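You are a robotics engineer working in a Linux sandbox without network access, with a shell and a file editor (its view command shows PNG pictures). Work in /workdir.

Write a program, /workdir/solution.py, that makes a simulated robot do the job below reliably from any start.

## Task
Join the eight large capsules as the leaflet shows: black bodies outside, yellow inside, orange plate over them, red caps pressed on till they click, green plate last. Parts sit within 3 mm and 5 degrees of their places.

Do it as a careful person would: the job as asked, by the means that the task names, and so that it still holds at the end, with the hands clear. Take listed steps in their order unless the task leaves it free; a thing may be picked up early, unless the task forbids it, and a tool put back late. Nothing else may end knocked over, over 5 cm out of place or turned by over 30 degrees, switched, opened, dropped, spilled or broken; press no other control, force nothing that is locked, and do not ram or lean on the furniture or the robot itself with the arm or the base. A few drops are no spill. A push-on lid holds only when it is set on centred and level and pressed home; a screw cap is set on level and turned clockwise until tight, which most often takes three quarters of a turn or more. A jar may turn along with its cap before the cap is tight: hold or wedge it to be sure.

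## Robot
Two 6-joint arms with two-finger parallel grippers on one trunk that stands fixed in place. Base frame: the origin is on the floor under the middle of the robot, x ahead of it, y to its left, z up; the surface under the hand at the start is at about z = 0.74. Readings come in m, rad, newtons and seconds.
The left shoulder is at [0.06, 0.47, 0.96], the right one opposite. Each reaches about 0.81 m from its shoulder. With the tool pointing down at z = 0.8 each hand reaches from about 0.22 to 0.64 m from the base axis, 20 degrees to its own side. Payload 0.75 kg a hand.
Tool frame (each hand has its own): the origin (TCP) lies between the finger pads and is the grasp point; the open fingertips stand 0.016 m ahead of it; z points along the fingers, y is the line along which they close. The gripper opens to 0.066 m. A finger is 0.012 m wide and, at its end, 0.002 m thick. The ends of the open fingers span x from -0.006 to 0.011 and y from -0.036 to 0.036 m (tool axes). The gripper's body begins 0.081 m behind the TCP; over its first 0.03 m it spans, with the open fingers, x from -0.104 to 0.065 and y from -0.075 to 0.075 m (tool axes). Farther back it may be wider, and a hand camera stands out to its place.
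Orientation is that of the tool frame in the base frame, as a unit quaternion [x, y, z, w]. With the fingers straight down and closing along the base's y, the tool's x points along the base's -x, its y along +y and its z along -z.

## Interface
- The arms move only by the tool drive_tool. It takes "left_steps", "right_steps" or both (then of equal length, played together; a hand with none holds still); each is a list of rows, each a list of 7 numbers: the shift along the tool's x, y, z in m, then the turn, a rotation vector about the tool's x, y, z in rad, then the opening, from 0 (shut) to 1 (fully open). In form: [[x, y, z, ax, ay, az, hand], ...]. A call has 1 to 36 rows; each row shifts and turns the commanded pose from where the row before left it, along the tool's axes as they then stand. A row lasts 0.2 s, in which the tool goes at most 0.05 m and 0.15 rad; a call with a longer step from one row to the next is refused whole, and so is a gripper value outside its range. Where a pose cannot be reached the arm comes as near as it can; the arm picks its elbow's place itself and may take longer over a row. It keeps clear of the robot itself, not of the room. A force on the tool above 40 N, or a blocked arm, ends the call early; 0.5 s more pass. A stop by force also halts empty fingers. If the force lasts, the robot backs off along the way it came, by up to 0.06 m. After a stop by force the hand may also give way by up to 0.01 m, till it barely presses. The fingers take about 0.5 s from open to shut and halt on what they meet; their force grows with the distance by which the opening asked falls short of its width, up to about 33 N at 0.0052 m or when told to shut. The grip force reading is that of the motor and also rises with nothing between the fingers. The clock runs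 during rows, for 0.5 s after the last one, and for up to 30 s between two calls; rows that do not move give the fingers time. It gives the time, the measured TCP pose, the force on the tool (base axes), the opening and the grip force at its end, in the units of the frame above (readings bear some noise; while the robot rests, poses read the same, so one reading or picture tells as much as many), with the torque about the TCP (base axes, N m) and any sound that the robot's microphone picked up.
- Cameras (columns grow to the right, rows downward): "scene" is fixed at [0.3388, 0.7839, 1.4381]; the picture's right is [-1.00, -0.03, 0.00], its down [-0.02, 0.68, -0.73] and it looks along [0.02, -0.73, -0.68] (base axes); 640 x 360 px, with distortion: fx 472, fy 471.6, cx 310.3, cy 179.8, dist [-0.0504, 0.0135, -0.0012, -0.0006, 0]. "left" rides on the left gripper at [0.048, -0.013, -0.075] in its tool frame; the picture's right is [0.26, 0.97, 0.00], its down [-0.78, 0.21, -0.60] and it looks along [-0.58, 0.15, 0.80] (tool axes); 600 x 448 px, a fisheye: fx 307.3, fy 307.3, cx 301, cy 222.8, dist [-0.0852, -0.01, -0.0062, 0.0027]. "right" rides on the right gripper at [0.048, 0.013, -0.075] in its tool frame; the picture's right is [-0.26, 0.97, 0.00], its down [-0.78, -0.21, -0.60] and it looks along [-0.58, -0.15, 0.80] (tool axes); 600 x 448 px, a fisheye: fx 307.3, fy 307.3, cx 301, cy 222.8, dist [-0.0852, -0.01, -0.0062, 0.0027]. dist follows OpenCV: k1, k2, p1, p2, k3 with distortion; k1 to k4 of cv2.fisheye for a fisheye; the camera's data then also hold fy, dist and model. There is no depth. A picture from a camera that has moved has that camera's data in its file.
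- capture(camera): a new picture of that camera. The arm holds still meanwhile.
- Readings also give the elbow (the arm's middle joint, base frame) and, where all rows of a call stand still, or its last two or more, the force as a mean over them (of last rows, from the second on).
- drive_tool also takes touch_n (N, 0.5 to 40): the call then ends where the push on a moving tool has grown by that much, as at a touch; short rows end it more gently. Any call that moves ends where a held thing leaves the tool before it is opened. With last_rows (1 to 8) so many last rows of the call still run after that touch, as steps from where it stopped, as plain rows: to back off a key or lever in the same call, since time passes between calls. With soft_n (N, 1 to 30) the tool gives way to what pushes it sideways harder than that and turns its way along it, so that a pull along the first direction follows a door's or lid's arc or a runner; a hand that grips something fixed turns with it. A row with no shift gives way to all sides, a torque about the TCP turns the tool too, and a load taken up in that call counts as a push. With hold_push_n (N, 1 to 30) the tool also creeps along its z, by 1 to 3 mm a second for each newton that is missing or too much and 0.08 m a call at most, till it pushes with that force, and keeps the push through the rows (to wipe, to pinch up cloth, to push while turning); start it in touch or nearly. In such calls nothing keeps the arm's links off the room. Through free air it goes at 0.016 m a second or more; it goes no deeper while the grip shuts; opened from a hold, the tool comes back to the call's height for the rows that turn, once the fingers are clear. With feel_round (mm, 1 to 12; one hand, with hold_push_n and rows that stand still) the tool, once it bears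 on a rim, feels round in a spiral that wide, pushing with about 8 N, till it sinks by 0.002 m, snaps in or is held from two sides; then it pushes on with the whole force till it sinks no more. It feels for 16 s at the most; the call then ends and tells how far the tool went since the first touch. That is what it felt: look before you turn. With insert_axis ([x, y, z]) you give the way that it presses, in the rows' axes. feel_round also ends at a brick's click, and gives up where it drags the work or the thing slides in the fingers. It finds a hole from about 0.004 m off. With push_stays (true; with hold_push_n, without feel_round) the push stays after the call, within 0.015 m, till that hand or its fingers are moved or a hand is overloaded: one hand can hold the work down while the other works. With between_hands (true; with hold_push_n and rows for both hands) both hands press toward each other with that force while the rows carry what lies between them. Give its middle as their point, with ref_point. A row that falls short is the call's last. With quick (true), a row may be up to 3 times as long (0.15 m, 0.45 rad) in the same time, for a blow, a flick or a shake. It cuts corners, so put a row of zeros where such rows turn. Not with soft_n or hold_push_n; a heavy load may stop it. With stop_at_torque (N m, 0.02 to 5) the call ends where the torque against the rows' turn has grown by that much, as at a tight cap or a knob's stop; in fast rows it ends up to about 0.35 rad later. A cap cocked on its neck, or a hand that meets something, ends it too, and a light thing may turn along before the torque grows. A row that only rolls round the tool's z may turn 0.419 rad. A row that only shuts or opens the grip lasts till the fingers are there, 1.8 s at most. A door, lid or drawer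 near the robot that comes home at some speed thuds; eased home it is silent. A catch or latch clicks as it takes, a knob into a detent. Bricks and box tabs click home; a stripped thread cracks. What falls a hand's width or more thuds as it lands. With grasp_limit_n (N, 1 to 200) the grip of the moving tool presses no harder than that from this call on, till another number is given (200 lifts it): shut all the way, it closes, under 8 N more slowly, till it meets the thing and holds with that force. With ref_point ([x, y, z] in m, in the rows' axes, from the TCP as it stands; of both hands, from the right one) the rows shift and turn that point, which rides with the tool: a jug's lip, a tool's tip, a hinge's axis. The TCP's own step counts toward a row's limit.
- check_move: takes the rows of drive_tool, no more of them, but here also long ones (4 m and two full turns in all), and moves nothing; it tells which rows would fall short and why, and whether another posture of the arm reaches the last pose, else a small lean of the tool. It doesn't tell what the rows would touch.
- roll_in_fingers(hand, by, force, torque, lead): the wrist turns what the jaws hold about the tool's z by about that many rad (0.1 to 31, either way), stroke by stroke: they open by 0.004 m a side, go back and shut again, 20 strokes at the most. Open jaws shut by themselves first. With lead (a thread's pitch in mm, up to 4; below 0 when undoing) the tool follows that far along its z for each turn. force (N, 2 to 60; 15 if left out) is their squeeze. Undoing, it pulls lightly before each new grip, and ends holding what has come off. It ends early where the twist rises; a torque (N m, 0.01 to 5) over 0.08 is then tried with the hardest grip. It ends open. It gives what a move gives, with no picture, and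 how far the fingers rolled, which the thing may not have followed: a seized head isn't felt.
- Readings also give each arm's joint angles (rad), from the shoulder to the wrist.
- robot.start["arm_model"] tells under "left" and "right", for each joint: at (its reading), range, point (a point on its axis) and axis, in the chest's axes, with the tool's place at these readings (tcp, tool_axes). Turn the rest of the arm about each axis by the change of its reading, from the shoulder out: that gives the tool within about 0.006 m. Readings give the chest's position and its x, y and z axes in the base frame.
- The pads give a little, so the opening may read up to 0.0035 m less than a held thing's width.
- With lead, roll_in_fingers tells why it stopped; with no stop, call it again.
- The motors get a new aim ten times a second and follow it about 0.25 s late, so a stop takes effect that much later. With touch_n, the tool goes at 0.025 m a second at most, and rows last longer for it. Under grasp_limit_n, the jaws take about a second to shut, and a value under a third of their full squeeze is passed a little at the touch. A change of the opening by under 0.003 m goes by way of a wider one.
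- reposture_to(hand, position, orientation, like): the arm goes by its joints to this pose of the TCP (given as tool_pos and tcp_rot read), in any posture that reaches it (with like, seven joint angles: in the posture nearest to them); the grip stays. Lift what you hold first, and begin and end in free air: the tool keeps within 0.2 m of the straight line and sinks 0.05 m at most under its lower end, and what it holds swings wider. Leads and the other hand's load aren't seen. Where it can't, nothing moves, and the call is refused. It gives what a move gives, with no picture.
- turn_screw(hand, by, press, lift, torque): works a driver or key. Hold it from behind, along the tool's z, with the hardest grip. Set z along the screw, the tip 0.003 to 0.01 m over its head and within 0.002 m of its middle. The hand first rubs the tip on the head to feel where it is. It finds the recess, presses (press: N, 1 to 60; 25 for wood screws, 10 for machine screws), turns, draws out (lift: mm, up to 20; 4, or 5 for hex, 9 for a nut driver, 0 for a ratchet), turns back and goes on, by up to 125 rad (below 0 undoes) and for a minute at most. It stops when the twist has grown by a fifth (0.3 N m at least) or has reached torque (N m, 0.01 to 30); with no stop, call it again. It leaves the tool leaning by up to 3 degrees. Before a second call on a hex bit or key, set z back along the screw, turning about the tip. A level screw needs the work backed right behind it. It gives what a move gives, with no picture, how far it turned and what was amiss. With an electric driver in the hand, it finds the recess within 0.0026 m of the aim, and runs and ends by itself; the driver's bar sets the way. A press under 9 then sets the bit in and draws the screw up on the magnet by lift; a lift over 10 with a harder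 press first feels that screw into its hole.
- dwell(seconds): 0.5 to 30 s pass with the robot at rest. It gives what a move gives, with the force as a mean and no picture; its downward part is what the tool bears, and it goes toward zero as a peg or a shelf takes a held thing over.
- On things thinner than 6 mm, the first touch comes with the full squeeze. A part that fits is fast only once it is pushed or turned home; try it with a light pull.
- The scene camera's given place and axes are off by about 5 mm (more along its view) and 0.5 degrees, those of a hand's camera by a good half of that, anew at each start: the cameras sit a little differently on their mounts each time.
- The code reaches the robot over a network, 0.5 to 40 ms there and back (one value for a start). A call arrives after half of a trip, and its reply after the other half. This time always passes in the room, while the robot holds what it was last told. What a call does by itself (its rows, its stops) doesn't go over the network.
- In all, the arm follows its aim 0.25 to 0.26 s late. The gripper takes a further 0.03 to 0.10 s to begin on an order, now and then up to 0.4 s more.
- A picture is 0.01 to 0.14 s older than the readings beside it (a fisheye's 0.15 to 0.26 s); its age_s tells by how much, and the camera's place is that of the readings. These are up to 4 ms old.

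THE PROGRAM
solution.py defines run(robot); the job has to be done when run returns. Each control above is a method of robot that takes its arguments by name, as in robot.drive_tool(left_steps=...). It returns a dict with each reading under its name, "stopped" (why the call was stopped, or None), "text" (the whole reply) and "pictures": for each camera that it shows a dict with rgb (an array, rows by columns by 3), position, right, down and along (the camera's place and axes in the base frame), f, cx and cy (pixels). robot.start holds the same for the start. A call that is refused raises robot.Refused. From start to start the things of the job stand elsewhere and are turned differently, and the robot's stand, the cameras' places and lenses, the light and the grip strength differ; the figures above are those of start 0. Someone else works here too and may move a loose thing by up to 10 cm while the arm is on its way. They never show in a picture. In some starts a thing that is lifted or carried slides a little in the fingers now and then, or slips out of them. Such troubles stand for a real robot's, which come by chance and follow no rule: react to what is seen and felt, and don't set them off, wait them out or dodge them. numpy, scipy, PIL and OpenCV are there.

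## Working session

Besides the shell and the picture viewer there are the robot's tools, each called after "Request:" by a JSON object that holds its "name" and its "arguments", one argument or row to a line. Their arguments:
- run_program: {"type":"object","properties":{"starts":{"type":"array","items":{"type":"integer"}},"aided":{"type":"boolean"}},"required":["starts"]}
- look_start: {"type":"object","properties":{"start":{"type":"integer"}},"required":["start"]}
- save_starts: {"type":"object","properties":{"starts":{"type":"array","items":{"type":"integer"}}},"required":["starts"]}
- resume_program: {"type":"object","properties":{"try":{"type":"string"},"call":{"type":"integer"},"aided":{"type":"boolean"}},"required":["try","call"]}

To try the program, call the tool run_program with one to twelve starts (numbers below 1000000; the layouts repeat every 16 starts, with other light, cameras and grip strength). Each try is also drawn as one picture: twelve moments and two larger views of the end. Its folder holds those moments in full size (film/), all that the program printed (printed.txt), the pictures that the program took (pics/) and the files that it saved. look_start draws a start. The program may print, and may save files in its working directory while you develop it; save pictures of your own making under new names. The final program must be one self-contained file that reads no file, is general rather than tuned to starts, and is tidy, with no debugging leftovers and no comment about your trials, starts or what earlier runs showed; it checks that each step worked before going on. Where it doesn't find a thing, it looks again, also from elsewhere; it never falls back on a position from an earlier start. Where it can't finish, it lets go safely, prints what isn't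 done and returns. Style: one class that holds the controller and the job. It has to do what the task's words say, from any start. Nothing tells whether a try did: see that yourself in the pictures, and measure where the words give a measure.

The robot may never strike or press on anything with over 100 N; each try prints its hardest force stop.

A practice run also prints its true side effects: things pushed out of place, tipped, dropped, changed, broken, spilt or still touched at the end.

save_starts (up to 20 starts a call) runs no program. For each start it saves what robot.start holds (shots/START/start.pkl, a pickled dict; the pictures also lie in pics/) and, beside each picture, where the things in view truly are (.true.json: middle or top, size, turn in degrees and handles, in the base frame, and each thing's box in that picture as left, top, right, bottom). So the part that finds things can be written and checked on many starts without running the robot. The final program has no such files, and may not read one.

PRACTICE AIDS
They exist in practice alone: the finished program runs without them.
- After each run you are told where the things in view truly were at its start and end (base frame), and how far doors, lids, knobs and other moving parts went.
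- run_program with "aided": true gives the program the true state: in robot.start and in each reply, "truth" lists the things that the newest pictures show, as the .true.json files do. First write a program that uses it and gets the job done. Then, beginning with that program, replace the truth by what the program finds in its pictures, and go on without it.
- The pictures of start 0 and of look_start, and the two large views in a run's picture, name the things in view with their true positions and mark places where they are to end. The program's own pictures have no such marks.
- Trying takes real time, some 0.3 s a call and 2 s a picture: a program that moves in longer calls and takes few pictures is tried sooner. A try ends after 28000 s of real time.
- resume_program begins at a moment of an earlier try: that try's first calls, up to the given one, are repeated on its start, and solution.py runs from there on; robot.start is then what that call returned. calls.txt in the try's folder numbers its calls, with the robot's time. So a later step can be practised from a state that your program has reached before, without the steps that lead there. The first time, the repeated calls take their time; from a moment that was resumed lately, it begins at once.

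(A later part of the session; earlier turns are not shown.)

```bash
cd /workdir; cat src/f_*.py src/g_*.py
```

```text
# ---------------------------------------------------------------------------------------------- the job

# Spreads of an arm's errors: joint offsets, place of its foot, tool offset, and a part that varies with posture.
ERROR_SPREAD = np.r_[0.015, 0.015, 0.02, 0.04, 0.04, 0.04, 0.012, 0.012, 0.003,
                     [0.001] * 3, [0.004] * 3, [0.0009] * 3, [0.002] * 3]
LOCAL = slice(15, 21)


# Room wanted round the hand, and what a pose costs that has less.
MARGINS = ((0.0, np.inf), (0.002, 2.5), (0.004, 0.7), (0.008, 0.25))
# Places to look at on each arm's side when searching the table.
LOOKOUTS = ((-0.06, 0.08), (-0.06, 0.22), (0.03, 0.15), (0.06, 0.36), (-0.12, 0.38), (-0.16, 0.12), (0.1, 0.04))
# Offsets to try in turn when a thing does not enter its seat.
NUDGES = np.array([(0, 0), (0, 0), (1, 0), (-1, 0), (0, 1), (0, -1), (1.6, 1.6), (-1.6, -1.6), (1.6, -1.6), (-1.6, 1.6)]) * 1.2e-3
# Forces with which a thing is pressed home, one after the other, N.
PRESSES = (2, 4, 7, 10, 13)
SPARE_ATTEMPTS = 24


class CapsuleJob:
    """Controls both arms and does the job. A step that does not work raises RuntimeError and is tried anew."""

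    def __init__(self, robot):
        self.robot = robot
        self.reply = robot.start
        self.base = pose()
        self.arms = [self.new_arm(side) for side in ("left", "right")]
        self.working = None
        self.clicks = 0
        self.random = np.random.default_rng(0)
        self.things = []
        self.seated = {}
        self.last_place = np.zeros(3)
        self.unfound = dict.fromkeys(SHAPES, 0)
        self.evidence = {kind: np.zeros(TABLE_GRID.shape[:2], np.float32) for kind in PLATES}
        self.ground = np.full(MAP_SHAPE, PIN_TOP, np.float32)
        self.floor = floor_levels()

    # ------------------------------------------------------------------------------------------ where an arm is

    def new_arm(self, side):
        model, mirror = self.reply["arm_model"][side], self.reply["arm_model"][side]["axis"][0][2]
        arm = SimpleNamespace(side=side, shoulder=np.add(self.reply["chest position"], model["point"][1]),
                              signs=np.array([mirror, 1, 1, mirror, 1, mirror]), opening=1.0, held=None,
                              errors=np.zeros(len(ERROR_SPREAD)), doubt=np.diag(ERROR_SPREAD ** 2),
                              sag=np.array([0, -0.01, 0, 0, 0, 0]), whites=[], measured=0)
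        arm.joints = self.read_joints(arm)
        arm.aim, arm.order = chain(arm.shoulder, arm.joints)[0], arm.joints - arm.sag
        arm.mount = inverse(arm.aim) @ prepare(self.reply["pictures"][side]).camera
        arm.mount_doubt = np.diag([0.004] * 3 + [0.006] * 3) ** 2
        return arm

    def read_joints(self, arm):
        """The joint readings, refined by the finer reading of the tool's place."""
        joints = np.delete(self.reply[arm.side + "_joint angles"], 2) * arm.signs
        slopes = jacobian(arm.shoulder, joints)[:3]
        miss = self.reply[arm.side + "_tool_pos"] - chain(arm.shoulder, joints)[0][:3, 3]
        return joints + slopes.T @ np.linalg.solve(slopes @ slopes.T + 0.02 * np.eye(3), miss)

    def tool(self, arm, joints=None, errors=None):
        """Where the tool truly is at these joint readings."""
        joints, errors = arm.joints if joints is None else joints, arm.errors if errors is None else errors
        tool = self.base @ chain(arm.shoulder, joints + errors[:6])[0] @ twist(errors[9:15])
        return pose(tool[:3, 3] + errors[6:9] + errors[15:18], turn_of(errors[18:]) @ tool[:3, :3])

    def joints_for(self, arm, tool):
        """The joint readings at which the tool is truly at these poses."""
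        errors = arm.errors
        tool = pose(tool[..., :3, 3] - errors[6:9] - errors[15:18], turn_of(-errors[18:]) @ tool[..., :3, :3])
        return solve_joints(arm.shoulder, inverse(self.base) @ tool @ inverse(twist(errors[9:15]))) - errors[:6]

    def note_joints(self, arm):
        """Takes over the newest readings; what was learnt about the old posture fades."""
        joints = self.read_joints(arm)
        keep = np.ones(len(ERROR_SPREAD))
        keep[LOCAL] = np.exp(-np.linalg.norm(joints - arm.joints) / 0.8)
        arm.joints, arm.errors = joints, arm.errors * keep
        arm.doubt = arm.doubt * np.outer(keep, keep) + np.diag((1 - keep ** 2) * ERROR_SPREAD ** 2)

    def hear(self, reply):
        self.clicks += bool(re.search(r"heard:.*(snap|click)", reply["text"]))
        return reply

    def take_picture(self, camera):
        return prepare(self.hear(self.robot.capture(camera=camera))["pictures"][camera])

    def hand_picture(self, arm):
        """A picture of the hand's camera with the fingers masked off."""
        picture, slices = self.take_picture(arm.side), finger_slices(self.reply[arm.side + "_finger_gap"])
        pieces = [np.vstack(pair) * [1, side, 1] for pair in zip(slices, slices[1:]) for side in (1, -1)]
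        picture.free &= ~covered(picture.free.shape, [contour(project(picture, apply(inverse(arm.mount), piece))) for piece in pieces], 2)
        return picture

    def look(self, arm):
        """A picture of the hand's camera, whose true pose is measured on the fixture's edges."""
        picture = self.hand_picture(arm)
        camera = picture.camera = self.tool(arm) @ arm.mount
        slopes = np.array([difference(camera, self.tool(arm, errors=arm.errors + step) @ arm.mount) / 1e-5
                           for step in 1e-5 * np.eye(len(arm.errors))]).T
        spread = np.linalg.cholesky(slopes @ arm.doubt @ slopes.T)
        bare = without(picture, self.things + self.carried(arm))
        found = search(bare, inverse(camera), rim_outline(LANDMARKS), spread, camera[:3, 3])
        if found.score >= 12 and found.share > 0.2:
            measured = inverse(twist(found.step, camera[:3, 3])) @ camera
            gain = arm.doubt @ np.linalg.solve(spread, slopes).T
            for _ in range(3):
                miss = difference(self.tool(arm) @ arm.mount, measured)
                arm.errors = arm.errors + gain @ np.linalg.solve(spread, miss)
            arm.doubt = arm.doubt - gain @ (np.eye(6) - np.linalg.inv(found.information)) @ gain.T
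        picture.camera = bare.camera = self.tool(arm) @ arm.mount
        if picture.camera[2, 3] > BOARD + 0.2:
            arm.whites += board_colour(bare)
        add_colour_maps(picture, arm.whites)
        return picture

    def carried(self, arm):
        """What the hand holds, as a list, with its pose brought up to date."""
        if arm.held:
            arm.held.pose = self.tool(arm) @ arm.in_hand
        return [arm.held] if arm.held else []

    def measure_mount(self, arm, picture):
        """Measures where the camera sits from the fingers in its picture."""
        spread, pivot = np.linalg.cholesky(arm.mount_doubt), arm.mount[:3, 3]
        found = best_fit(picture, inverse(arm.mount), finger_outline(arm.opening * FULL_GAP), spread, pivot,
                         lattice(*[(-1.5, 0, 1.5)] * 3, 0, 0, 0), blurs=(6, 4, 2.5, 1.5, 1, 0.8, 0.6), noise=0.6)
        if found.share > 0.65:
            arm.measured += 1
            arm.mount = inverse(twist(found.step, pivot)) @ arm.mount
            arm.mount_doubt = spread @ np.linalg.inv(found.information) @ spread.T

    def place_fixture(self, picture, tilt):
        """Searches the table for the fixture in a picture whose camera may be off by about that tilt."""
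        outline = rim_outline(np.vstack([LANDMARKS, PLATES["orange"].edges + np.r_[PLATE_RESTS[0], REST_TOP + 0.003, [0] * 4]]))
        spread, pivot = np.diag([0.03, 0.03, 0.012, tilt, tilt, 0.08]), STEEL_TOP * UP
        guesses = [pose((x, y, 0)) for x in np.arange(0.38, 0.67, 0.07) for y in np.arange(-0.21, 0.22, 0.07)]
        results = [search(picture, inverse(picture.camera) @ guess, outline, spread, pivot, 1500) for guess in guesses]
        found, guess = max(zip(results, guesses), key=lambda pair: pair[0].score)
        if found.share < 0.22 or found.score < 100:
            return False
        fixture = guess @ twist(found.step, pivot)
        middle = apply(fixture, pivot)
        self.base = inverse(pose(middle * [1, 1, 0], spin(2, np.arctan2(fixture[1, 0], fixture[0, 0]))))
        picture.camera = inverse(fixture) @ picture.camera
        return True

    # ------------------------------------------------------------------------------------------ moving an arm

    def drive(self, arm, orders, opening=None, **options):
        """Sends the motors' aim through these joint angles, a row each or more; True if nothing stopped it."""
        arm.opening = arm.opening if opening is None else opening
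        rows = []
        for order in orders:
            goal = chain(arm.shoulder, np.minimum(order + arm.sag, AIM_HIGH))[0]
            step = difference(arm.aim, goal)
            count = int(max(np.linalg.norm(step[:3]) / 0.047, np.linalg.norm(step[3:]) / 0.14)) + 1
            for left in range(count, 0, -1):
                step = inverse(arm.aim) @ goal
                row = np.round(np.r_[step[:3, 3], vector_of(step[:3, :3])] / left, 4)
                arm.aim = arm.aim @ twist(row)
                rows.append([*row.tolist(), float(arm.opening)])
        arm.order = orders[-1]
        for first in range(0, len(rows), 36):
            self.reply = self.hear(self.robot.drive_tool(**{arm.side + "_steps": rows[first:first + 36]}, **options))
            self.note_joints(arm)
            if self.reply["stopped"] or "out of reach" in self.reply["text"]:
                arm.order = arm.joints - arm.sag * bool(self.reply["stopped"])
                arm.aim = chain(arm.shoulder, arm.order + arm.sag)[0]
                return False
        return True

    def follow(self, arm, path, opening=None, rest=2, learn=0.5, ease=True):
        """Moves along a path of joint readings; each joint's aim leads by its friction, and eases off at the end."""
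        orders, before, lead = [], arm.joints, np.zeros(6)
        for joints in path:
            moving = np.abs(joints - before) > LEAST_TURN
            lead = np.where(moving, np.sign(joints - before) * FRICTION, lead)
            before = np.where(moving, joints, before)
            orders.append(joints + lead)
        if not self.drive(arm, orders + orders[-1:] * rest + [path[-1]] * ease, opening):
            raise RuntimeError(f"the {arm.side} arm was stopped: {self.reply['stopped'] or 'out of reach'}")
        change = learn * np.clip(path[-1] - arm.joints, -0.02, 0.02)
        arm.sag, arm.order = arm.sag + change, arm.order - change

    def line(self, arm, tool, stride=0.012, **options):
        """Moves the tool straight to a pose."""
        start = self.tool(arm)
        step = difference(start, tool)
        count = int(max(np.linalg.norm(step[:3]), np.linalg.norm(step[3:]) * 0.2) / stride) + 1
        path = self.joints_for(arm, np.array([twist(step * k / count, start[:3, 3]) @ start for k in range(1, count + 1)]))
        if joint_room(path).min() < -0.03:
            raise RuntimeError(f"the {arm.side} arm does not reach there")
        self.follow(arm, path, **options)

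    def settle(self, arm, tool, points, within, axis=UP):
        """Corrects the tool's pose till these points of it lie near the lines, along an axis, on which they should be."""
        for slack in np.linspace(1, 2, 9):
            miss = apply(self.tool(arm), points) - apply(tool, points)
            aside = np.linalg.norm(miss - miss[:, 2:] * axis / axis[2], axis=1).max()
            if aside < within * slack and np.abs(miss[:, 2]).max() < 0.002 * slack and np.linalg.norm(difference(self.tool(arm), tool)[3:]) < 0.02 * slack:
                return
            self.line(arm, tool)

    def bear_down(self, arm, force, shift):
        """Aims the soft joints so that the tool, shifted sideways by so much, presses straight down with this force."""
        joints = self.joints_for(arm, shifted(self.tool(arm), shift * [1, 1, 0]))
        self.follow(arm, [joints - force * jacobian(arm.shoulder, joints)[2] / STIFFNESS], learn=0, ease=False)

    def upward_force(self, arm):
        return self.reply[arm.side + "_wrist_force"][2]

    def swung(self, arm, joints, rise):
        """The joint angles after the shoulder alone has raised the tool by that much."""
        return joints + np.eye(6)[1] * rise / jacobian(arm.shoulder, joints)[2, 1]

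    def above(self, arm, tool):
        """The pose over a tool pose from which the arm can travel."""
        wanted = np.clip(0.012 - clearance(self.skyline(), tool, self.carried_points(arm)), 0, 0.08)
        tools = shifted(tool, np.linspace(wanted, 0, 9)[:, None] * UP)
        return tools[np.argmax(joint_room(self.joints_for(arm, tools)) > -0.02)]

    def rise(self, arm):
        self.line(arm, self.above(arm, self.tool(arm)))

    def travel(self, arm, tool, gap=None):
        """Swings the arm by its joints to a pose in free air, lifting it over whatever is in the way."""
        start, goal = arm.joints, self.joints_for(arm, tool)
        if joint_room(goal) < -0.03:
            raise RuntimeError(f"the {arm.side} arm does not reach there")
        heights, points = self.skyline(), self.carried_points(arm)
        count = int(np.abs((goal - start) / [0.07, 0.07, 0.08, 0.11, 0.1, 0.13]).max()) + 3
        share = np.arange(1, count + 1)[:, None] / count
        ends = clearance(heights, np.array([self.tool(arm), tool]), points)
        wanted = np.minimum(0.018, np.minimum(ends[0] + share * 0.1, ends[1] + (1 - share) * 0.1))[:, 0] - 0.001
        for lift in np.arange(0, 0.6, 0.03):
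            path = start + (goal - start) * share - lift * np.sqrt(np.sin(np.pi * share).clip(0)) * np.eye(6)[1]
            if (clearance(heights, np.array([self.tool(arm, joints) for joints in path]), points) >= wanted).all():
                break
        else:
            raise RuntimeError(f"the {arm.side} arm has no free way")
        opening = None if gap is None else gap / FULL_GAP
        self.follow(arm, np.vstack([path[:-1], path[-2] * 0.3 + goal * 0.7, goal]), opening, learn=0.3)

    def grip(self, arm, gap, rest=1, **options):
        """Sets the fingers' gap with the arm at rest."""
        self.drive(arm, [arm.order] * rest, min(gap / FULL_GAP, 1), **options)

    def park(self, arm):
        self.travel(arm, self.tool(arm, np.array([0.8 * np.sign(arm.shoulder[1]), -0.48, 2.24, 0, 1.4, 0])))

    def use(self, arm):
        """Only one arm is over the table at a time."""
        if self.working not in (None, arm.side):
            self.park(next(other for other in self.arms if other is not arm))
        self.working = arm.side
```

```bash
cd /workdir; cat src/h_*.py src/i_*.py
```

```text
    # ------------------------------------------------------------------------------------------ planning

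    def surroundings(self):
        """The fixture, and room left for the leaflet behind it, the things beside it and the robot's stand."""
        heights = fixture_heights()
        x, y = np.indices(MAP_SHAPE) * MAP_CELL + MAP_CORNER[:, None, None]
        heights = np.where((x > 0.197) & (np.abs(y) < 0.27), np.minimum(TABLE + 1.8 * (x - 0.158), 0.97), heights)
        heights = np.where(np.abs(y) > 0.59, 0.85, heights).astype(np.float32)
        raise_area(heights, apply(self.base, np.c_[corners((0, 0), np.array([0.195, 0.7])), np.zeros(4)]), 0.84)
        for arm in self.arms:
            raise_disc(heights, apply(self.base, arm.shoulder), 0.09, 1.02)
        return heights

    def heights(self, without=None):
        """The height map of all that stands about, but for what a hand is about to take."""
        heights = self.ground.copy()
        for thing in self.things:
            if thing is not without:
                points = apply(thing.pose, thing.shape.hull)
                raise_area(heights, points, points[:, 2].max())
        return heights

    def skyline(self):
        """The heights to keep above when travelling; a loose part may have come to stand anywhere."""
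        return widened(np.maximum(self.heights(), TALLEST), 0.016)

    def carried_points(self, arm):
        points = hand_points(arm.opening * FULL_GAP)
        return np.vstack([points, apply(arm.in_hand, arm.held.shape.hull[::3])]) if arm.held else points

    def margins(self, without=None, built=False):
        """Height maps widened by each margin, as things stand or with the fixture fully built up."""
        heights = self.heights(without)
        if built:
            raise_area(heights, corners((0, 0), PLATE_HALF - 0.002), BUILT_TOP)
        return [(widened(heights, margin), price) for margin, price in MARGINS]

    def pose_costs(self, arm, tools, margins, gap):
        """How awkward each tool pose is for an arm that comes down to it; infinite where it cannot be."""
        costs, wrists = np.full(tools.shape[:-2], np.inf), tools[..., :3, 3] - WRIST_TO_TCP * tools[..., :3, 2]
        able = (tools[..., 2, 2] < -0.35) & (np.abs(tools[..., 2, 1]) < 0.35) & (wrists[..., 2] > height_at(self.ground, wrists) + 0.07)
        able[able] = joint_room(self.joints_for(arm, shifted(tools[able], HOVER * UP))) > 0
        able[able] = joint_room(self.joints_for(arm, tools[able])) > 0.02
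        tools, joints = tools[able], self.joints_for(arm, tools[able])
        slant = np.arccos(np.clip(tools[:, 2, :3] @ unit(arm.mount[:3, 3] - PAD), -1, 1))
        cost = (2 * np.maximum(0.95 - joints[:, 2], 0) + 2 * np.maximum(0.6 - joints[:, 4], 0) + 0.15 * joints[:, 3] ** 2
                + np.interp(joint_room(joints), (0.02, 0.06, 0.15), (1.5, 0.2, 0)) + np.minimum(1.5 * slant ** 2, 0.4 + 0.2 * slant))
        placed = apply(tools.astype(np.float32), hand_points(gap))
        at = cells(placed) @ [MAP_SHAPE[1], 1]
        for heights, price in margins:
            cost[(placed[..., 2] - heights.ravel()[at]).min(1, initial=1) < 0.0005] += price
        costs[able] = cost
        return costs

    def grip_costs(self, shape, way, poses, margins, gap):
        """Costs by arm, pose and grip of having a thing in the hand at these poses."""
        tools = poses[:, None] @ inverse(way.grips)
        if len(shape.spins) > 2:
            tools[np.abs(tools[..., 2, 1]) > 0.02] = pose()
        return np.array([self.pose_costs(arm, tools, margins, gap) + way.costs for arm in self.arms])

    def pick_costs(self, thing, way, margins):
        return self.grip_costs(thing.shape, way, thing.pose @ pose(turn=thing.shape.spins), margins, way.gap)

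    def free_spots(self, thing):
        """Bare, level spots for a thing's middle: some between the arms, and some near it and easy to reach.

        A fallen part also gets spots along the board's edge, beyond which the hand's cameras can swing low.
        """
        spots, room = TABLE_GRID[::3, ::3].reshape(-1, 3).copy(), widened(self.heights(thing), 0.024)
        spots[:, 2] = height_at(self.floor, spots)
        flat = (height_at(room, spots) <= spots[:, 2]) & (-height_at(widened(-self.floor, 0.028), spots) >= spots[:, 2])
        spots = spots[flat & (spots[:, 2] < BOARD + 0.001)] + thing.shape.half * UP
        spans = np.array([np.linalg.norm((spots - apply(self.base, arm.shoulder))[:, :2], axis=1) for arm in self.arms])
        way = np.linalg.norm(spots - thing.pose[:3, 3], axis=1)
        ranks = [(spans.max(0) + 0.05 * way, 0.05, 5), (np.abs(spans.min(0) - 0.48) + 0.4 * way, 0.05, 5)]
        if tilt_of(thing.pose) > 1:
            inset = (BOARD_HALF - np.abs(spots[:, :2] - BOARD_MIDDLE)).min(1)
            ranks = [(rank, spacing, 2) for rank, spacing, _ in ranks] + [(np.where(inset > 0, inset, 1) + 0.01 * way, 0.08, 12)]
        return [(spot, 0) for rank, spacing, count in ranks for spot in spread_out(spots[np.argsort(rank)], spacing, count)]

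    def stations(self, thing):
        """Places where a thing can be put down for a new grip, each with the depth that guides it there."""
        shape, heights = thing.shape, self.heights(thing)
        if shape is CAP:
            return self.free_spots(thing)
        if shape is BODY:
            free = height_at(widened(heights, 0.008), RACK_HOLES) < RACK_TOP + 0.001
            return [(socket, RACK_TOP - BOARD) for socket in SOCKETS[:len(RACK_HOLES)][free]]
        return [(spot + shape.half * UP, 0) for spot in np.c_[PLATE_RESTS, [REST_TOP] * 2]
                if height_at(heights, shape.hull * 1.1 + spot).max() < REST_TOP + 0.001]

    def cheapest(self, thing, way, picks, puts, places, extras, depth, final=False):
        """The move with the arm and grip for which taking a thing and putting it at one of the places costs least."""
        totals = picks.min(1) + (puts + np.reshape(extras, (-1, 1))).min(1) + [[0.3 * (arm.side != self.working)] for arm in self.arms]
        side, grip = np.unravel_index(totals.argmin(), totals.shape)
        return SimpleNamespace(cost=totals.min(), arm=self.arms[side], way=way, grip=way.grips[grip], places=places, extras=extras,
                               start=thing.pose @ pose(turn=thing.shape.spins[picks[side, :, grip].argmin()]), depth=depth, final=final)

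    def laid(self, shape, spot, margins, ends):
        """A part's poses on its side at a spot, each with the cost of taking it again for a move that costs so much by grip."""
        way, places = shape.ways[0], np.vstack([tilted(shape, spot, sign * shape.tilts[1]) for sign in (1, -1)])
        costs = (self.grip_costs(shape, way, places, margins, way.gap) + ends[:, None]).min((0, 2)).reshape(2, -1)
        return places, 1.5 + np.minimum(costs, np.roll(costs[::-1], len(HEADINGS) // 2, 1)).ravel().clip(None, 12)

    def detours(self, thing, way, picks, ends):
        """The moves that put a thing down at a station, each with the cost of going on from there.

        A fallen cap is stood up there, perhaps with a lean that it loses by itself. Any fallen part may first be
        laid on its side at a better heading.
        """
        shape, margins, usual = thing.shape, self.margins(thing, built=thing.kind in PARTS), thing.shape.ways[0]
        fallen, options = tilt_of(thing.pose) > 1, []
        for spot, depth in self.stations(thing):
            upright = self.grip_costs(shape, usual, pose(spot, shape.spins), margins, usual.gap)
            onward = 1.5 + (upright.min(1) + ends).min()
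            if shape is CAP and fallen:
                onward, leaning = min(onward, 9), np.minimum(np.roll(upright, 2, 2), np.roll(upright, -2, 2)).min(1)
                options += [(tilted(shape, spot, lean), onward + 2 * abs(lean), 0) for lean in (-0.26, -0.13, 0, 0.13, 0.26)]
                places, extras = self.laid(shape, spot, margins, leaning)
                options.append((places, onward + extras, 0))
            else:
                options.append((pose(spot, shape.spins), onward, depth))
        if shape is BODY and fallen:
            options += [(*self.laid(shape, spot, margins, ends), 0) for spot, _ in self.free_spots(thing)]
        for places, extras, depth in options:
            yield self.cheapest(thing, way, picks, self.grip_costs(shape, way, places, margins, way.gap), places, extras, depth)

    def route(self, thing, seat, depth, straight=True):
        """The next move that brings a thing to its seat, straight if that is allowed and easy, else by a station; or None."""
        shape, margins, seats, moves = thing.shape, self.margins(thing), pose(seat, thing.shape.spins), []
        puts = self.grip_costs(shape, shape.ways[0], seats, margins, shape.ways[0].release)
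        puts += 15 * np.maximum(np.arccos(-shape.ways[0].grips[:, 2, 2]) - 0.8, 0)
        for way in shape.ways:
            picks = self.pick_costs(thing, way, margins)
            if straight and way is shape.ways[0]:
                moves.append(self.cheapest(thing, way, picks, puts, seats, 0.0, depth, final=True))
            if all(move.cost > 3 for move in moves) and np.isfinite(picks).any():
                moves += self.detours(thing, way, picks, puts.min(1))
        return min((move for move in moves if np.isfinite(move.cost)), key=lambda move: move.cost, default=None)

    def gets_hemmed_in(self, thing):
        """Whether a loose part will be much harder to take once the fixture is built up."""
        now, later = (self.pick_costs(thing, thing.shape.ways[0], self.margins(thing, built)).min() for built in (False, True))
        return later > now + 2

    def vantage(self, arm, target, distance, variety=0.0):
        """A tool pose, near the present one, from which the arm's camera looks down on a place, from higher if need be."""
        turns = hand_turn(HEADINGS[:, None], np.linspace(-0.8, 0.5, 27)).reshape(-1, 3, 3)
        turns, sights = np.tile(turns, (2, 1, 1)), unit(np.repeat([(-0.33, 0, 0.94), (-0.05, 0, 1)], len(turns), 0))
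        rays = (turns @ sights[..., None])[..., 0]
        tools = pose(target - turns @ arm.mount[:3, 3] - distance * rays, turns)
        joints = self.joints_for(arm, tools)
        costs = (8 * (1 + rays[:, 2]) + 0.08 * np.abs(joints - arm.joints).sum(1) + 0.2 * joints[:, 3] ** 2 + 0.7 * sights[:, 0]
                 + variety * np.cos(np.arctan2(turns[:, 1, 1], turns[:, 0, 1]) - self.random.uniform(0, 2 * np.pi)))
        costs[~(joint_room(joints) > 0.05)] = np.inf
        heights, points = self.skyline(), hand_points(FULL_GAP)
        for index in np.argsort(costs)[:np.isfinite(costs).sum()]:
            if clearance(heights, tools[index], points) > 0.01:
                return tools[index]
        if distance < 0.25:
            return self.vantage(arm, target, 1.22 * distance, variety)
        raise RuntimeError(f"the {arm.side} camera cannot get over that place")

    # ------------------------------------------------------------------------------------------ finding things

    def add_thing(self, kind, frame, doubt, lead=0.0):
        self.things.append(SimpleNamespace(kind=kind, shape=SHAPES[kind], pose=frame, doubt=doubt, lead=lead, tries=0,
                                           seated=False, clicked=False, brought_out=0, judged_at=np.zeros(3)))

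    def forget(self, thing):
        self.things = [other for other in self.things if other is not thing]
        self.last_place = thing.pose[:3, 3]

    def loose(self, kind):
        return [thing for thing in self.things if thing.kind == kind and not thing.seated]

    def steps_left(self):
        return [k for k in range(len(STEPS)) if k not in self.seated]

    def needed(self, kind):
        return sum(STEPS[k][0] == kind for k in self.steps_left())

    def missing(self, kind):
        return self.needed(kind) - len(self.loose(kind))

    def observe(self, picture):
        """Brings what is known of the loose things up to date with a picture."""
        floor = self.floor.copy()
        for kind in filter(self.needed, PLATES):
            self.note_plate(picture, kind)
        for plate in (thing for thing in self.things if thing.kind in PLATES):
            top = np.zeros_like(floor)
            raise_area(top, apply(plate.pose, plate.shape.hull), 1)
            floor[top > 0] = (plate.seated or plate.doubt < 1) * (plate.pose[2, 3] + plate.shape.half)
        for kind in filter(self.needed, PARTS):
            misleading = [thing for thing in self.things if (thing.kind == kind if thing.seated else thing.kind in PLATES and kind != "red")]
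            self.note_parts(without(picture, misleading), kind, floor)

    def note_plate(self, picture, kind):
        """Gathers a plate's colour on a grid over the table; its rough pose comes from that unless it is known better."""
        points, evidence = TABLE_GRID.reshape(-1, 3), self.evidence[kind].reshape(-1)
        seen = in_sight(picture, points, self.ground)
        if kind == "green" and self.needed("orange"):
            seen &= (np.abs(points[:, :2]) > STEEL_HALF).any(1)
        evidence[seen] += 0.6 * (lookup(picture.maps[kind], pixels_of(picture, points[seen])) - 0.3 - evidence[seen])
        fullness, rough = best_box(self.evidence[kind])
        if fullness < 0.1:
            return
        if not self.loose(kind):
            self.add_thing(kind, rough, 2.0)
        plate = self.loose(kind)[0]
        if plate.doubt > 1 or np.linalg.norm((plate.pose - rough)[:2, 3]) > 0.025:
            plate.pose, plate.doubt = rough, 2.0

    def note_parts(self, picture, kind, floor):
        def apart(thing):
            return np.linalg.norm((thing.pose - seen.pose)[:2, 3])

        missed = self.loose(kind)
        for seen in list(sightings(picture, kind, floor, self.ground)):
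            known = min((thing for thing in self.things if thing.kind == kind), key=apart, default=None)
            if known and apart(known) < 0.022 and any(known is thing for thing in missed):
                missed = [thing for thing in missed if thing is not known]
                if seen.doubt < 1.3 * known.doubt or apart(known) > 0.016:
                    known.pose, known.doubt, known.lead = seen.pose, seen.doubt, seen.lead
            elif seen.sure and (not known or apart(known) > 0.014):
                self.add_thing(kind, seen.pose, seen.doubt, seen.lead)
        for thing in missed:
            points = apply(thing.pose, thing.shape.hull * 0.8)
            sight = picture.camera[:3, 3] - thing.pose[:3, 3]
            if (np.linalg.norm(sight) < 0.35 and unit(sight)[2] > 0.8 and in_sight(picture, points, self.ground).all()
                    and lookup(picture.maps[kind], pixels_of(picture, points)).mean() < 0.1):
                self.forget(thing)

    def view(self, arm, target, distance, variety=0.0, gap=FULL_GAP):
        """Takes an empty hand's camera over a place, and notes what it sees."""
        self.use(arm)
        self.travel(arm, self.vantage(arm, target, distance, variety), gap)
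        if arm.measured < 3:
            self.measure_mount(arm, self.take_picture(arm.side))
        picture = self.look(arm)
        self.observe(picture)
        return picture

    def nearest_arm(self, place):
        def span(arm):
            return np.linalg.norm((place - apply(self.base, arm.shoulder))[:2])
        return min(self.arms, key=lambda arm: 0 if arm.side == self.working and span(arm) < 0.66 else span(arm))

    def overview(self, arm, y):
        """A picture from high above the table, for which the fixture's place need not be known."""
        self.use(arm)
        self.travel(arm, self.vantage(arm, np.array([0.48, y, BOARD]), 0.36), FULL_GAP)
        return self.hand_picture(arm)

    def begin(self):
        """Finds the fixture, with the fixed camera or else with those of the hands, and then the loose things."""
        for arm in self.arms:
            self.park(arm)
        picture = self.take_picture("scene")
        seen = self.place_fixture(picture, 0.008)
        if not seen and not any(self.place_fixture(self.overview(arm, y), 0.04) for arm in self.arms for y in (0, 0.1, -0.1)):
            raise RuntimeError("the fixture is not in sight")
        self.ground = self.surroundings()
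        if seen:
            add_colour_maps(picture, board_colour(picture))
            self.observe(picture)
        for arm, place in self.lookouts():
            self.view(arm, place, 0.27, gap=FULL_GAP / (1 + (arm.measured == 1)))

    def lookouts(self):
        """Places all over the table, each with the arm that looks at it."""
        return [(arm, np.array([x, y * np.sign(arm.shoulder[1]), BOARD]))
                for arm in sorted(self.arms, key=lambda arm: (arm.side != self.working, arm.side == "left")) for x, y in LOOKOUTS]

    def search_for(self, kind):
        """Looks where a thing was last, then over the table and at the plates, till one more thing of a kind is known."""
        count, last = len(self.loose(kind)), np.r_[self.last_place[:2], BOARD]
        for arm, place in [(self.nearest_arm(last), last)] + self.lookouts():
            if len(self.loose(kind)) <= count:
                self.attempt(self.view, arm, place + np.r_[self.random.normal(0, 0.02, 2), 0], self.random.uniform(0.2, 0.28), 0.5)
        for plate in [plate for other in PLATES if kind in PARTS for plate in self.loose(other)]:
            if len(self.loose(kind)) <= count:
                self.attempt(self.inspect, plate)
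        self.unfound[kind] = self.missing(kind)

    def fit_plate(self, picture, plate, spreads):
        """Fits a plate's pose to its edges in a picture; True if enough of them show."""
        others = [thing for thing in self.things if thing is not plate and not thing.seated]
        found = search(without(picture, others), inverse(picture.camera) @ plate.pose, rim_outline(plate.shape.edges), np.diag(spreads))
        if found.score > 20 and found.share > 0.2:
            plate.pose = plate.pose @ twist(found.step)
            return True
        return False

    def inspect(self, thing):
        """Looks at a thing closely from above to learn just how it rests."""
        arm = self.nearest_arm(thing.pose[:3, 3])
        for variety, nearness in ((0, 1.0), (0.5, 1.12), (0.5, 0.95), (1, 1.2)):
            if thing.kind in PARTS:
                thing.doubt = 9.0
                self.view(arm, thing.pose[:3, 3], nearness * 0.15, variety)
                if thing.doubt < 1 and thing.lead > 0.04:
                    return
                if not any(other is thing for other in self.things):
                    break
                continue
            picture = self.view(arm, thing.pose[:3, 3], nearness * 0.22, variety)
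            if self.fit_plate(picture, thing, [0.008, 0.01, 0.012, 0.12, 0.12, 0.08]):
                self.fit_plate(picture, thing, [0.002, 0.002, 0.006, 0.05, 0.05, 0.02])
                thing.doubt = 0.5
                self.observe(picture)
                return
            thing.doubt = 9.0
        self.forget(thing)
        raise RuntimeError(f"the {thing.kind} part is not where it was seen")

    def confirm(self, arm, thing):
        """Checks from near by that a thing is still at its place, and corrects that place."""
        picture = self.look(arm)
        if thing.kind in PLATES:
            there = self.fit_plate(picture, thing, [0.002, 0.002, 0.002, 0.015, 0.015, 0.015])
        else:
            eye, points = picture.camera[:3, 3], apply(thing.pose, thing.shape.hull * 0.7)
            sight = eye - thing.pose[:3, 3]
            nearer = [other for other in self.things if np.linalg.norm(eye - other.pose[:3, 3]) < np.linalg.norm(sight)]
            shown = in_view(without(picture, nearer), points)
            score, frame = matched(picture, thing.kind, thing.pose, pixels_for(picture, thing.pose[:3, 3], 0.006))
            there = score > 0.4 or shown.mean() < 0.4 or lookup(picture.maps[thing.kind], pixels_of(picture, points[shown])).mean() > 0.6
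            if score > 0.4 and unit(sight)[2] > 0.75:
                thing.pose = frame
        if not there:
            thing.doubt = 9.0
            self.observe(picture)
            raise RuntimeError(f"the {thing.kind} part has moved")
```

```bash
cd /workdir; cat src/j_*.py src/k_*.py
```

```text
    # ------------------------------------------------------------------------------------------ handling

    def close_gently(self, arm, width):
        """Shuts the fingers on something of that width; a hard first touch would make it jump."""
        self.grip(arm, width + 0.004)
        self.grip(arm, 0, 6, grasp_limit_n=5)
        self.grip(arm, 0, 3, grasp_limit_n=200)

    def pick(self, thing, move):
        arm, shape, way = move.arm, thing.shape, move.way
        thing.pose = move.start
        self.use(arm)
        self.travel(arm, self.above(arm, thing.pose @ inverse(move.grip)), way.gap)
        self.confirm(arm, thing)
        if thing.kind in PLATES:
            self.line(arm, shifted(thing.pose, (0.008 + 2 * shape.half) * UP) @ inverse(move.grip))
            self.settle(arm, shifted(thing.pose, (0.008 + 2 * shape.half) * UP) @ inverse(move.grip), PAD[None], 0.001)
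        self.line(arm, thing.pose @ inverse(move.grip))
        self.confirm(arm, thing)
        self.settle(arm, thing.pose @ inverse(move.grip), PAD[None], 0.001)
        self.close_gently(arm, way.width)
        self.forget(thing)
        if abs(self.reply[arm.side + "_finger_gap"] - way.width + 0.001) > 0.004:
            raise RuntimeError(f"the fingers did not take the {thing.kind} part properly")
        self.evidence.get(thing.kind, np.zeros(0)).fill(0)
        arm.held, arm.way, arm.in_hand = thing, way, inverse(self.tool(arm)) @ thing.pose
        arm.in_hand[1, 3] = move.grip[1, 3]
        self.rise(arm)

    def check_grip(self, arm):
        """Makes sure that the fingers are as far apart as the held thing is wide."""
        thing, gap = arm.held, self.reply[arm.side + "_finger_gap"]
        if gap < arm.way.width - 0.005:
            arm.held, self.last_place = None, self.tool(arm)[:3, 3]
            raise RuntimeError(f"the {thing.kind} part is not in the {arm.side} hand")

    def measure_hold(self, arm):
        """Measures anew how the held thing sits between the fingers."""
        self.check_grip(arm)
        picture = self.look(arm)
        thing = self.carried(arm)[0]
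        if thing.kind in PLATES:
            self.fit_plate(picture, thing, [0.001, 0.003, 0.003, 0.05, 0.02, 0.02])
        else:
            thing.pose = fit_held(picture, thing.kind, thing.pose)
        arm.in_hand = inverse(self.tool(arm)) @ thing.pose

    def line_up(self, arm, rim, within):
        """Holds the thing a little over a rim, on the arc along which the shoulder alone will take it down."""
        def over_rim():
            return self.tool(arm, self.swung(arm, self.joints_for(arm, rim @ inverse(arm.in_hand)), 0.006))

        self.measure_hold(arm)
        self.line(arm, over_rim())
        self.measure_hold(arm)
        self.settle(arm, over_rim(), apply(arm.in_hand, arm.held.shape.tips), within, jacobian(arm.shoulder, arm.joints)[:3, 1])

    def lower(self, arm, place, depth, is_home):
        """Lowers the held thing to its place, and a cap a little beyond; gives the height that is left.

        It passes the rim by the shoulder alone, which cannot stray sideways. Where it sticks inside, it is pressed on.
        """
        def to_go():
            self.check_grip(arm)
            return place[:3, 3] - self.carried(arm)[0].pose[:3, 3]

        shape, free = arm.held.shape, True
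        presses, lowest = list(PRESSES[:5 if shape is BODY else 3]), -0.005 * (shape is CAP and depth > 0)
        aim = left = -to_go()[2]
        while not is_home(left):
            if free and aim > lowest:
                aim = max(aim - (0.004 if aim > 0.002 else 0.0025), lowest)
                if left > depth - 0.003 > 0:
                    self.follow(arm, [self.swung(arm, arm.joints, aim - left)], learn=0, ease=False)
                else:
                    self.line(arm, shifted(place, aim * UP) @ inverse(arm.in_hand), stride=0.004, learn=0, ease=False)
                left = -to_go()[2]
                free = left - aim < (0.005 if shape is BODY and left < depth - 0.004 else 0.007) and self.upward_force(arm) < 7
            elif left < depth - 0.004 and presses and self.upward_force(arm) < 20:
                self.bear_down(arm, presses.pop(0), to_go())
                free = left + to_go()[2] > 0.0015
                aim = left = -to_go()[2]
            else:
                break
        return left

    def insert(self, arm, place, depth):
        """Tries to bring the held thing home, easing off where it binds; True if it may be let go.

        A cap on a body is home when it clicks. What is well on but not home can still be mended afterwards.
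        """
        def is_home(left, within=0.002):
            return self.clicks > clicks if shape is CAP and depth else left < within

        clicks, shape = self.clicks, arm.held.shape
        self.line_up(arm, shifted(place, (depth - 0.001) * UP), 0.0005 if depth else 0.002)
        for tries_left in (2, 1, 0):
            left = self.lower(arm, place, depth, is_home)
            if is_home(left, 0.0055) or not tries_left and left < depth / 2:
                return True
            self.line(arm, shifted(self.tool(arm), (0.004 if left < depth - 0.004 else 0.007) * UP))
            if self.clicks > clicks or left >= depth - 0.004:
                return self.clicks > clicks
        self.line(arm, shifted(place, (depth + 0.005) * UP) @ inverse(arm.in_hand))
        return False

    def put(self, arm, move):
        """Sets the held thing down at the best of the move's places and lets go."""
        self.measure_hold(arm)
        thing = arm.held
        tools, margins = move.places @ inverse(arm.in_hand), self.margins()
        costs = move.extras + np.minimum(*(self.pose_costs(arm, shifted(tools, lift * UP), margins, arm.way.release) + 500 * lift
                                           for lift in (0, 0.003)))
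        if not np.isfinite(costs.min()):
            raise RuntimeError(f"the {thing.kind} part sits badly in the hand")
        place, clicks = move.places[costs.argmin()], self.clicks
        self.travel(arm, self.above(arm, place @ inverse(arm.in_hand)))
        if not any(self.insert(arm, shifted(place, np.r_[nudge, 0]), move.depth) for nudge in NUDGES):
            raise RuntimeError(f"the {thing.kind} part does not go into its place")
        self.let_go(arm, place)
        thing.clicked = self.clicks > clicks

    def reach_for(self, tools, extras, thing, gap):
        """Brings an empty hand down to the best of these tool poses at a thing; gives the arm and the pose."""
        margins = self.margins(thing)
        costs = np.array([self.pose_costs(arm, tools, margins, gap) + extras + 0.5 * (arm.side != self.working) for arm in self.arms])
        if not np.isfinite(costs.min()):
            raise RuntimeError(f"no hand gets at the {thing.kind} part")
        arm, tool = self.arms[costs.min(1).argmin()], tools[costs.min(0).argmin()]
        self.use(arm)
        self.travel(arm, self.above(arm, tool), gap)
        self.look(arm)
        self.line(arm, tool)
        self.look(arm)
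        self.settle(arm, tool, TIP[None], 0.001)
        return arm, tool

    def press_down(self, thing):
        """Presses with shut fingertips on a cap till it clicks, or on the higher end of a plate that is stuck."""
        spots = [(0, y * (thing.kind in PLATES), thing.shape.half) for y in (-0.036, 0.036)]
        spot, clicks = max(apply(thing.pose, spots), key=lambda point: point[2]), self.clicks
        turns = hand_turn(HEADINGS[:, None], np.linspace(-0.7, -0.1, 7)).reshape(-1, 3, 3)
        arm, tool = self.reach_for(pose(spot + 0.007 * UP - turns @ (TIP - TIP_HALF), turns), 0, thing, 0)
        for depth in (0.004, 0.007, 0.009, 0.011):
            if self.clicks == clicks and self.upward_force(arm) < 7:
                self.line(arm, shifted(tool, -depth * UP), learn=0, ease=False)
        for force in PRESSES[:3 if thing.shape is CAP else 5]:
            if self.clicks == clicks and self.upward_force(arm) < 20:
                self.bear_down(arm, force, tool[:3, 3] - self.tool(arm)[:3, 3])
        self.rise(arm)
        thing.clicked |= self.clicks > clicks

    def straighten(self, body, seat):
        """Squeezes a body that leans in its hole along its lean, so that it stands up."""
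        turns = hand_turn(HEADINGS[:, None], np.linspace(-0.7, 0.3, 11)).reshape(-1, 3, 3)
        askew = 1 - np.abs(turns[:, :2, 1] @ unit(body.pose[:2, 3] - seat[:2]))
        arm, _ = self.reach_for(pose(seat + 0.011 * UP - turns @ PAD, turns), 10 * askew + self.random.random(len(turns)), body,
                                BODY.ways[0].gap)
        self.close_gently(arm, 2 * BODY.radius)
        self.grip(arm, BODY.ways[0].release, 3)
        self.rise(arm)

    def fetch(self, part):
        """Takes a part that cannot be gripped squarely at an angle, and sets it down at an easier place."""
        turns, way = hand_turn(HEADINGS[:, None], np.linspace(-1, 1, 25)).reshape(-1, 3, 3), part.shape.ways[0]
        tools = pose(part.pose[:3, 3] + 0.002 * UP - turns @ PAD, turns)
        askew = np.abs(turns[:, :, 1] @ part.pose[:3, 2])
        arm, _ = self.reach_for(tools, 6 * askew + self.random.random(len(turns)), part, way.gap + 0.006)
        self.close_gently(arm, 2 * part.shape.half)
        self.forget(part)
        arm.held, arm.way, arm.in_hand = part, way, inverse(self.tool(arm)) @ part.pose
        self.rise(arm)
        self.check_grip(arm)
        self.set_down(arm)

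    def let_go(self, arm, place):
        thing = arm.held
        self.drive(arm, [arm.joints])
        self.grip(arm, max(arm.way.release, self.reply[arm.side + "_finger_gap"] + 0.007), 3)
        arm.held, thing.pose, thing.doubt = None, place, 0.9
        self.things.append(thing)
        self.rise(arm)

    def set_aside(self, arm):
        """Puts what the hand holds down at a station."""
        stations = self.stations(arm.held)
        if not stations:
            raise RuntimeError(f"there is no free place for the {arm.held.kind} part")
        places = np.vstack([pose(spot, arm.held.shape.spins) for spot, _ in stations])
        self.put(arm, SimpleNamespace(places=places, extras=0.0, depth=stations[0][1], final=False))

    def set_down(self, arm):
        """Lets go of the held thing just as it is, low over the free spot that is easiest to reach."""
        spots = np.array([spot for spot, _ in self.free_spots(arm.held)] + [self.carried(arm)[0].pose[:3, 3]])
        tools = pose(spots, spin(2, HEADINGS)[:, None] @ arm.held.pose[:3, :3]).reshape(-1, 4, 4) @ inverse(arm.in_hand)
        tools = shifted(tools, (0.002 - clearance(widened(self.heights(), 0.002), tools, self.carried_points(arm)))[:, None] * UP)
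        joints = self.joints_for(arm, tools)
        costs = 3 * tools[:, 2, 3] + 10 * np.maximum(0.1 - joint_room(joints), 0) + 0.2 * np.nan_to_num(np.abs(joints[:, 2] - 1.5))
        self.travel(arm, self.above(arm, tools[costs.argmin()]))
        self.line(arm, tools[costs.argmin()])
        self.let_go(arm, self.carried(arm)[0].pose)

    def recover(self):
        """Empties the working hand and takes it up into free air."""
        for arm in (arm for arm in self.arms if arm.side == self.working):
            if arm.held:
                self.attempt(self.check_grip, arm)
            if not arm.held and arm.opening == 0:
                self.attempt(self.grip, arm, self.reply[arm.side + "_finger_gap"] + 0.01, 3)
            any(self.attempt(self.rise, arm) for _ in range(2))
            for way_out in (self.set_aside, self.set_down, lambda arm: self.let_go(arm, self.carried(arm)[0].pose)):
                if arm.held and not self.attempt(way_out, arm):
                    self.attempt(self.rise, arm)

    # ------------------------------------------------------------------------------------------ the steps

    def is_seated(self, picture, thing, seat):
        """Whether a picture shows a thing at its seat; if it shows near by, that place is noted."""
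        if thing.kind in PLATES:
            seen = self.fit_plate(picture, thing, [0.001, 0.001, 0.008, 0.04, 0.04, 0.01])
            ends = apply(thing.pose, thing.shape.tips + thing.shape.half * UP) - seat
            there = np.abs(ends[:, 2]).max() < 0.0025 and np.linalg.norm(ends.mean(0)) < 0.003
        else:
            score, frame = matched(picture, thing.kind, pose(seat), pixels_for(picture, seat, 0.006))
            seen, there = score > 0.4, np.linalg.norm(frame[:3, 3] - seat) < (0.003 if thing.shape is BODY else 0.005)
            thing.pose = pose(seat) if there else frame
        thing.doubt = 0.9 if seen else 9.0
        return seen and there

    def unseated(self, steps, picture=None):
        """Those of these steps whose thing shows at its seat neither in the picture nor in further views."""
        for variety in (0, 0, 1, 1, 1)[picture is None:]:
            if steps:
                middle = np.mean([STEPS[k][1] for k in steps], 0)
                picture = picture or self.view(self.nearest_arm(middle), middle, 0.18, variety)
                steps, picture = [k for k in steps if not self.is_seated(picture, self.seated[k], STEPS[k][1])], None
        return steps

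    def check_seats(self, steps, picture=None):
        """Looks at what these steps have seated; a step whose thing is not there is to do again."""
        for k in self.unseated(steps, picture):
            self.seated.pop(k).seated = False
        if any(k not in self.seated for k in steps):
            raise RuntimeError("a part is not in its seat")

    def next_thing(self, kind, seat):
        """The loose thing to take for a seat; one that has gone missing is searched for first."""
        if self.missing(kind) > self.unfound[kind] or min((thing.tries for thing in self.loose(kind)), default=3) == 3:
            self.search_for(kind)
        if not self.loose(kind):
            raise RuntimeError(f"no loose {kind} part is in sight")
        return min(self.loose(kind), key=lambda thing: (not stands_at(thing, seat), thing.tries + np.linalg.norm(thing.pose[:3, 3] - seat)))

    def do_step(self, index):
        """Brings one thing to its seat, by as many moves as that takes."""
        kind, seat, depth = STEPS[index]
        if kind in PLATES and not self.loose(kind):
            self.search_for(kind)
        if kind in PLATES and all(abs(plate.pose[0, 3]) > 0.06 or abs(plate.pose[1, 3]) > 0.17 for plate in self.loose(kind)):
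            self.check_seats([k for k in self.seated if STEPS[k][0] in COVERED[kind]])
        self.make_room()
        thing = self.next_thing(kind, seat)
        thing.tries += 1
        for _ in range(6):
            if not (stands_at(thing, seat) and thing.doubt < 1):
                self.inspect(thing)
            if stands_at(thing, seat) and (thing.clicked or thing.shape is not CAP):
                return self.finish_step(index, thing)
            move = self.route(thing, seat, depth)
            if move is None and kind in PARTS and thing.tries > 1:
                return self.fetch(thing)
            if move is None:
                raise RuntimeError(f"there is no way to take the {kind} part")
            self.pick(thing, move)
            self.put(move.arm, move)
            if move.final:
                return self.finish_step(index, thing, self.look(move.arm))
        raise RuntimeError(f"the {kind} part gets no nearer to its seat")

    def finish_step(self, index, thing, picture=None):
        """Makes sure that a thing is in its seat; one that has stuck is pressed down, and one that leans is straightened."""
        seat = STEPS[index][1]
        self.seated[index], thing.seated = thing, True
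        for mends_left in range(3, -1, -1):
            if not self.unseated([index], picture) and (thing.clicked or thing.shape is not CAP):
                return
            mend, picture = (self.straighten, thing, seat) if thing.shape is BODY else (self.press_down, thing), None
            if not (mends_left and thing.doubt < 1 and stands_at(thing, seat) and self.attempt(*mend)):
                break
        self.seated.pop(index).seated = False
        raise RuntimeError(f"the {thing.kind} part is not in its seat")

    def make_room(self):
        """Moves the parts that would get hemmed in to stations, and has them taken first of their kind."""
        for thing in [thing for kind in PARTS for thing in self.loose(kind) if thing.brought_out < 3 and self.needed("red") > 1]:
            seats = [step[1:] for step in STEPS if step[0] == thing.kind]
            known, thing.judged_at = np.linalg.norm(thing.pose[:3, 3] - thing.judged_at) < 0.006, thing.pose[:3, 3]
            if not (known or any(stands_at(thing, seat) for seat, _ in seats)) and self.gets_hemmed_in(thing):
                thing.tries = -1
                self.inspect(thing)
                move = self.route(thing, *seats[0], straight=False)
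                thing.brought_out, thing.judged_at = thing.brought_out + 1, thing.pose[:3, 3] * (move is None)
                if move:
                    self.pick(thing, move)
                    self.put(move.arm, move)

    def attempt(self, action, *arguments):
        """Whether an action worked."""
        try:
            action(*arguments)
        except (RuntimeError, self.robot.Refused) as trouble:
            print("setback:", trouble)
            return False
        return True

    def run(self):
        if any(self.attempt(self.begin) for _ in range(3)):
            for _ in range(len(STEPS) + SPARE_ATTEMPTS):
                if self.steps_left() and not self.attempt(self.do_step, self.steps_left()[0]):
                    self.recover()
        for arm in self.arms:
            self.attempt(self.park, arm)
        left = [f"step {k + 1} ({STEPS[k][0]})" for k in self.steps_left()]
        print("not done: " + ", ".join(left) if left else "done")


def run(robot):
    CapsuleJob(robot).run()
```

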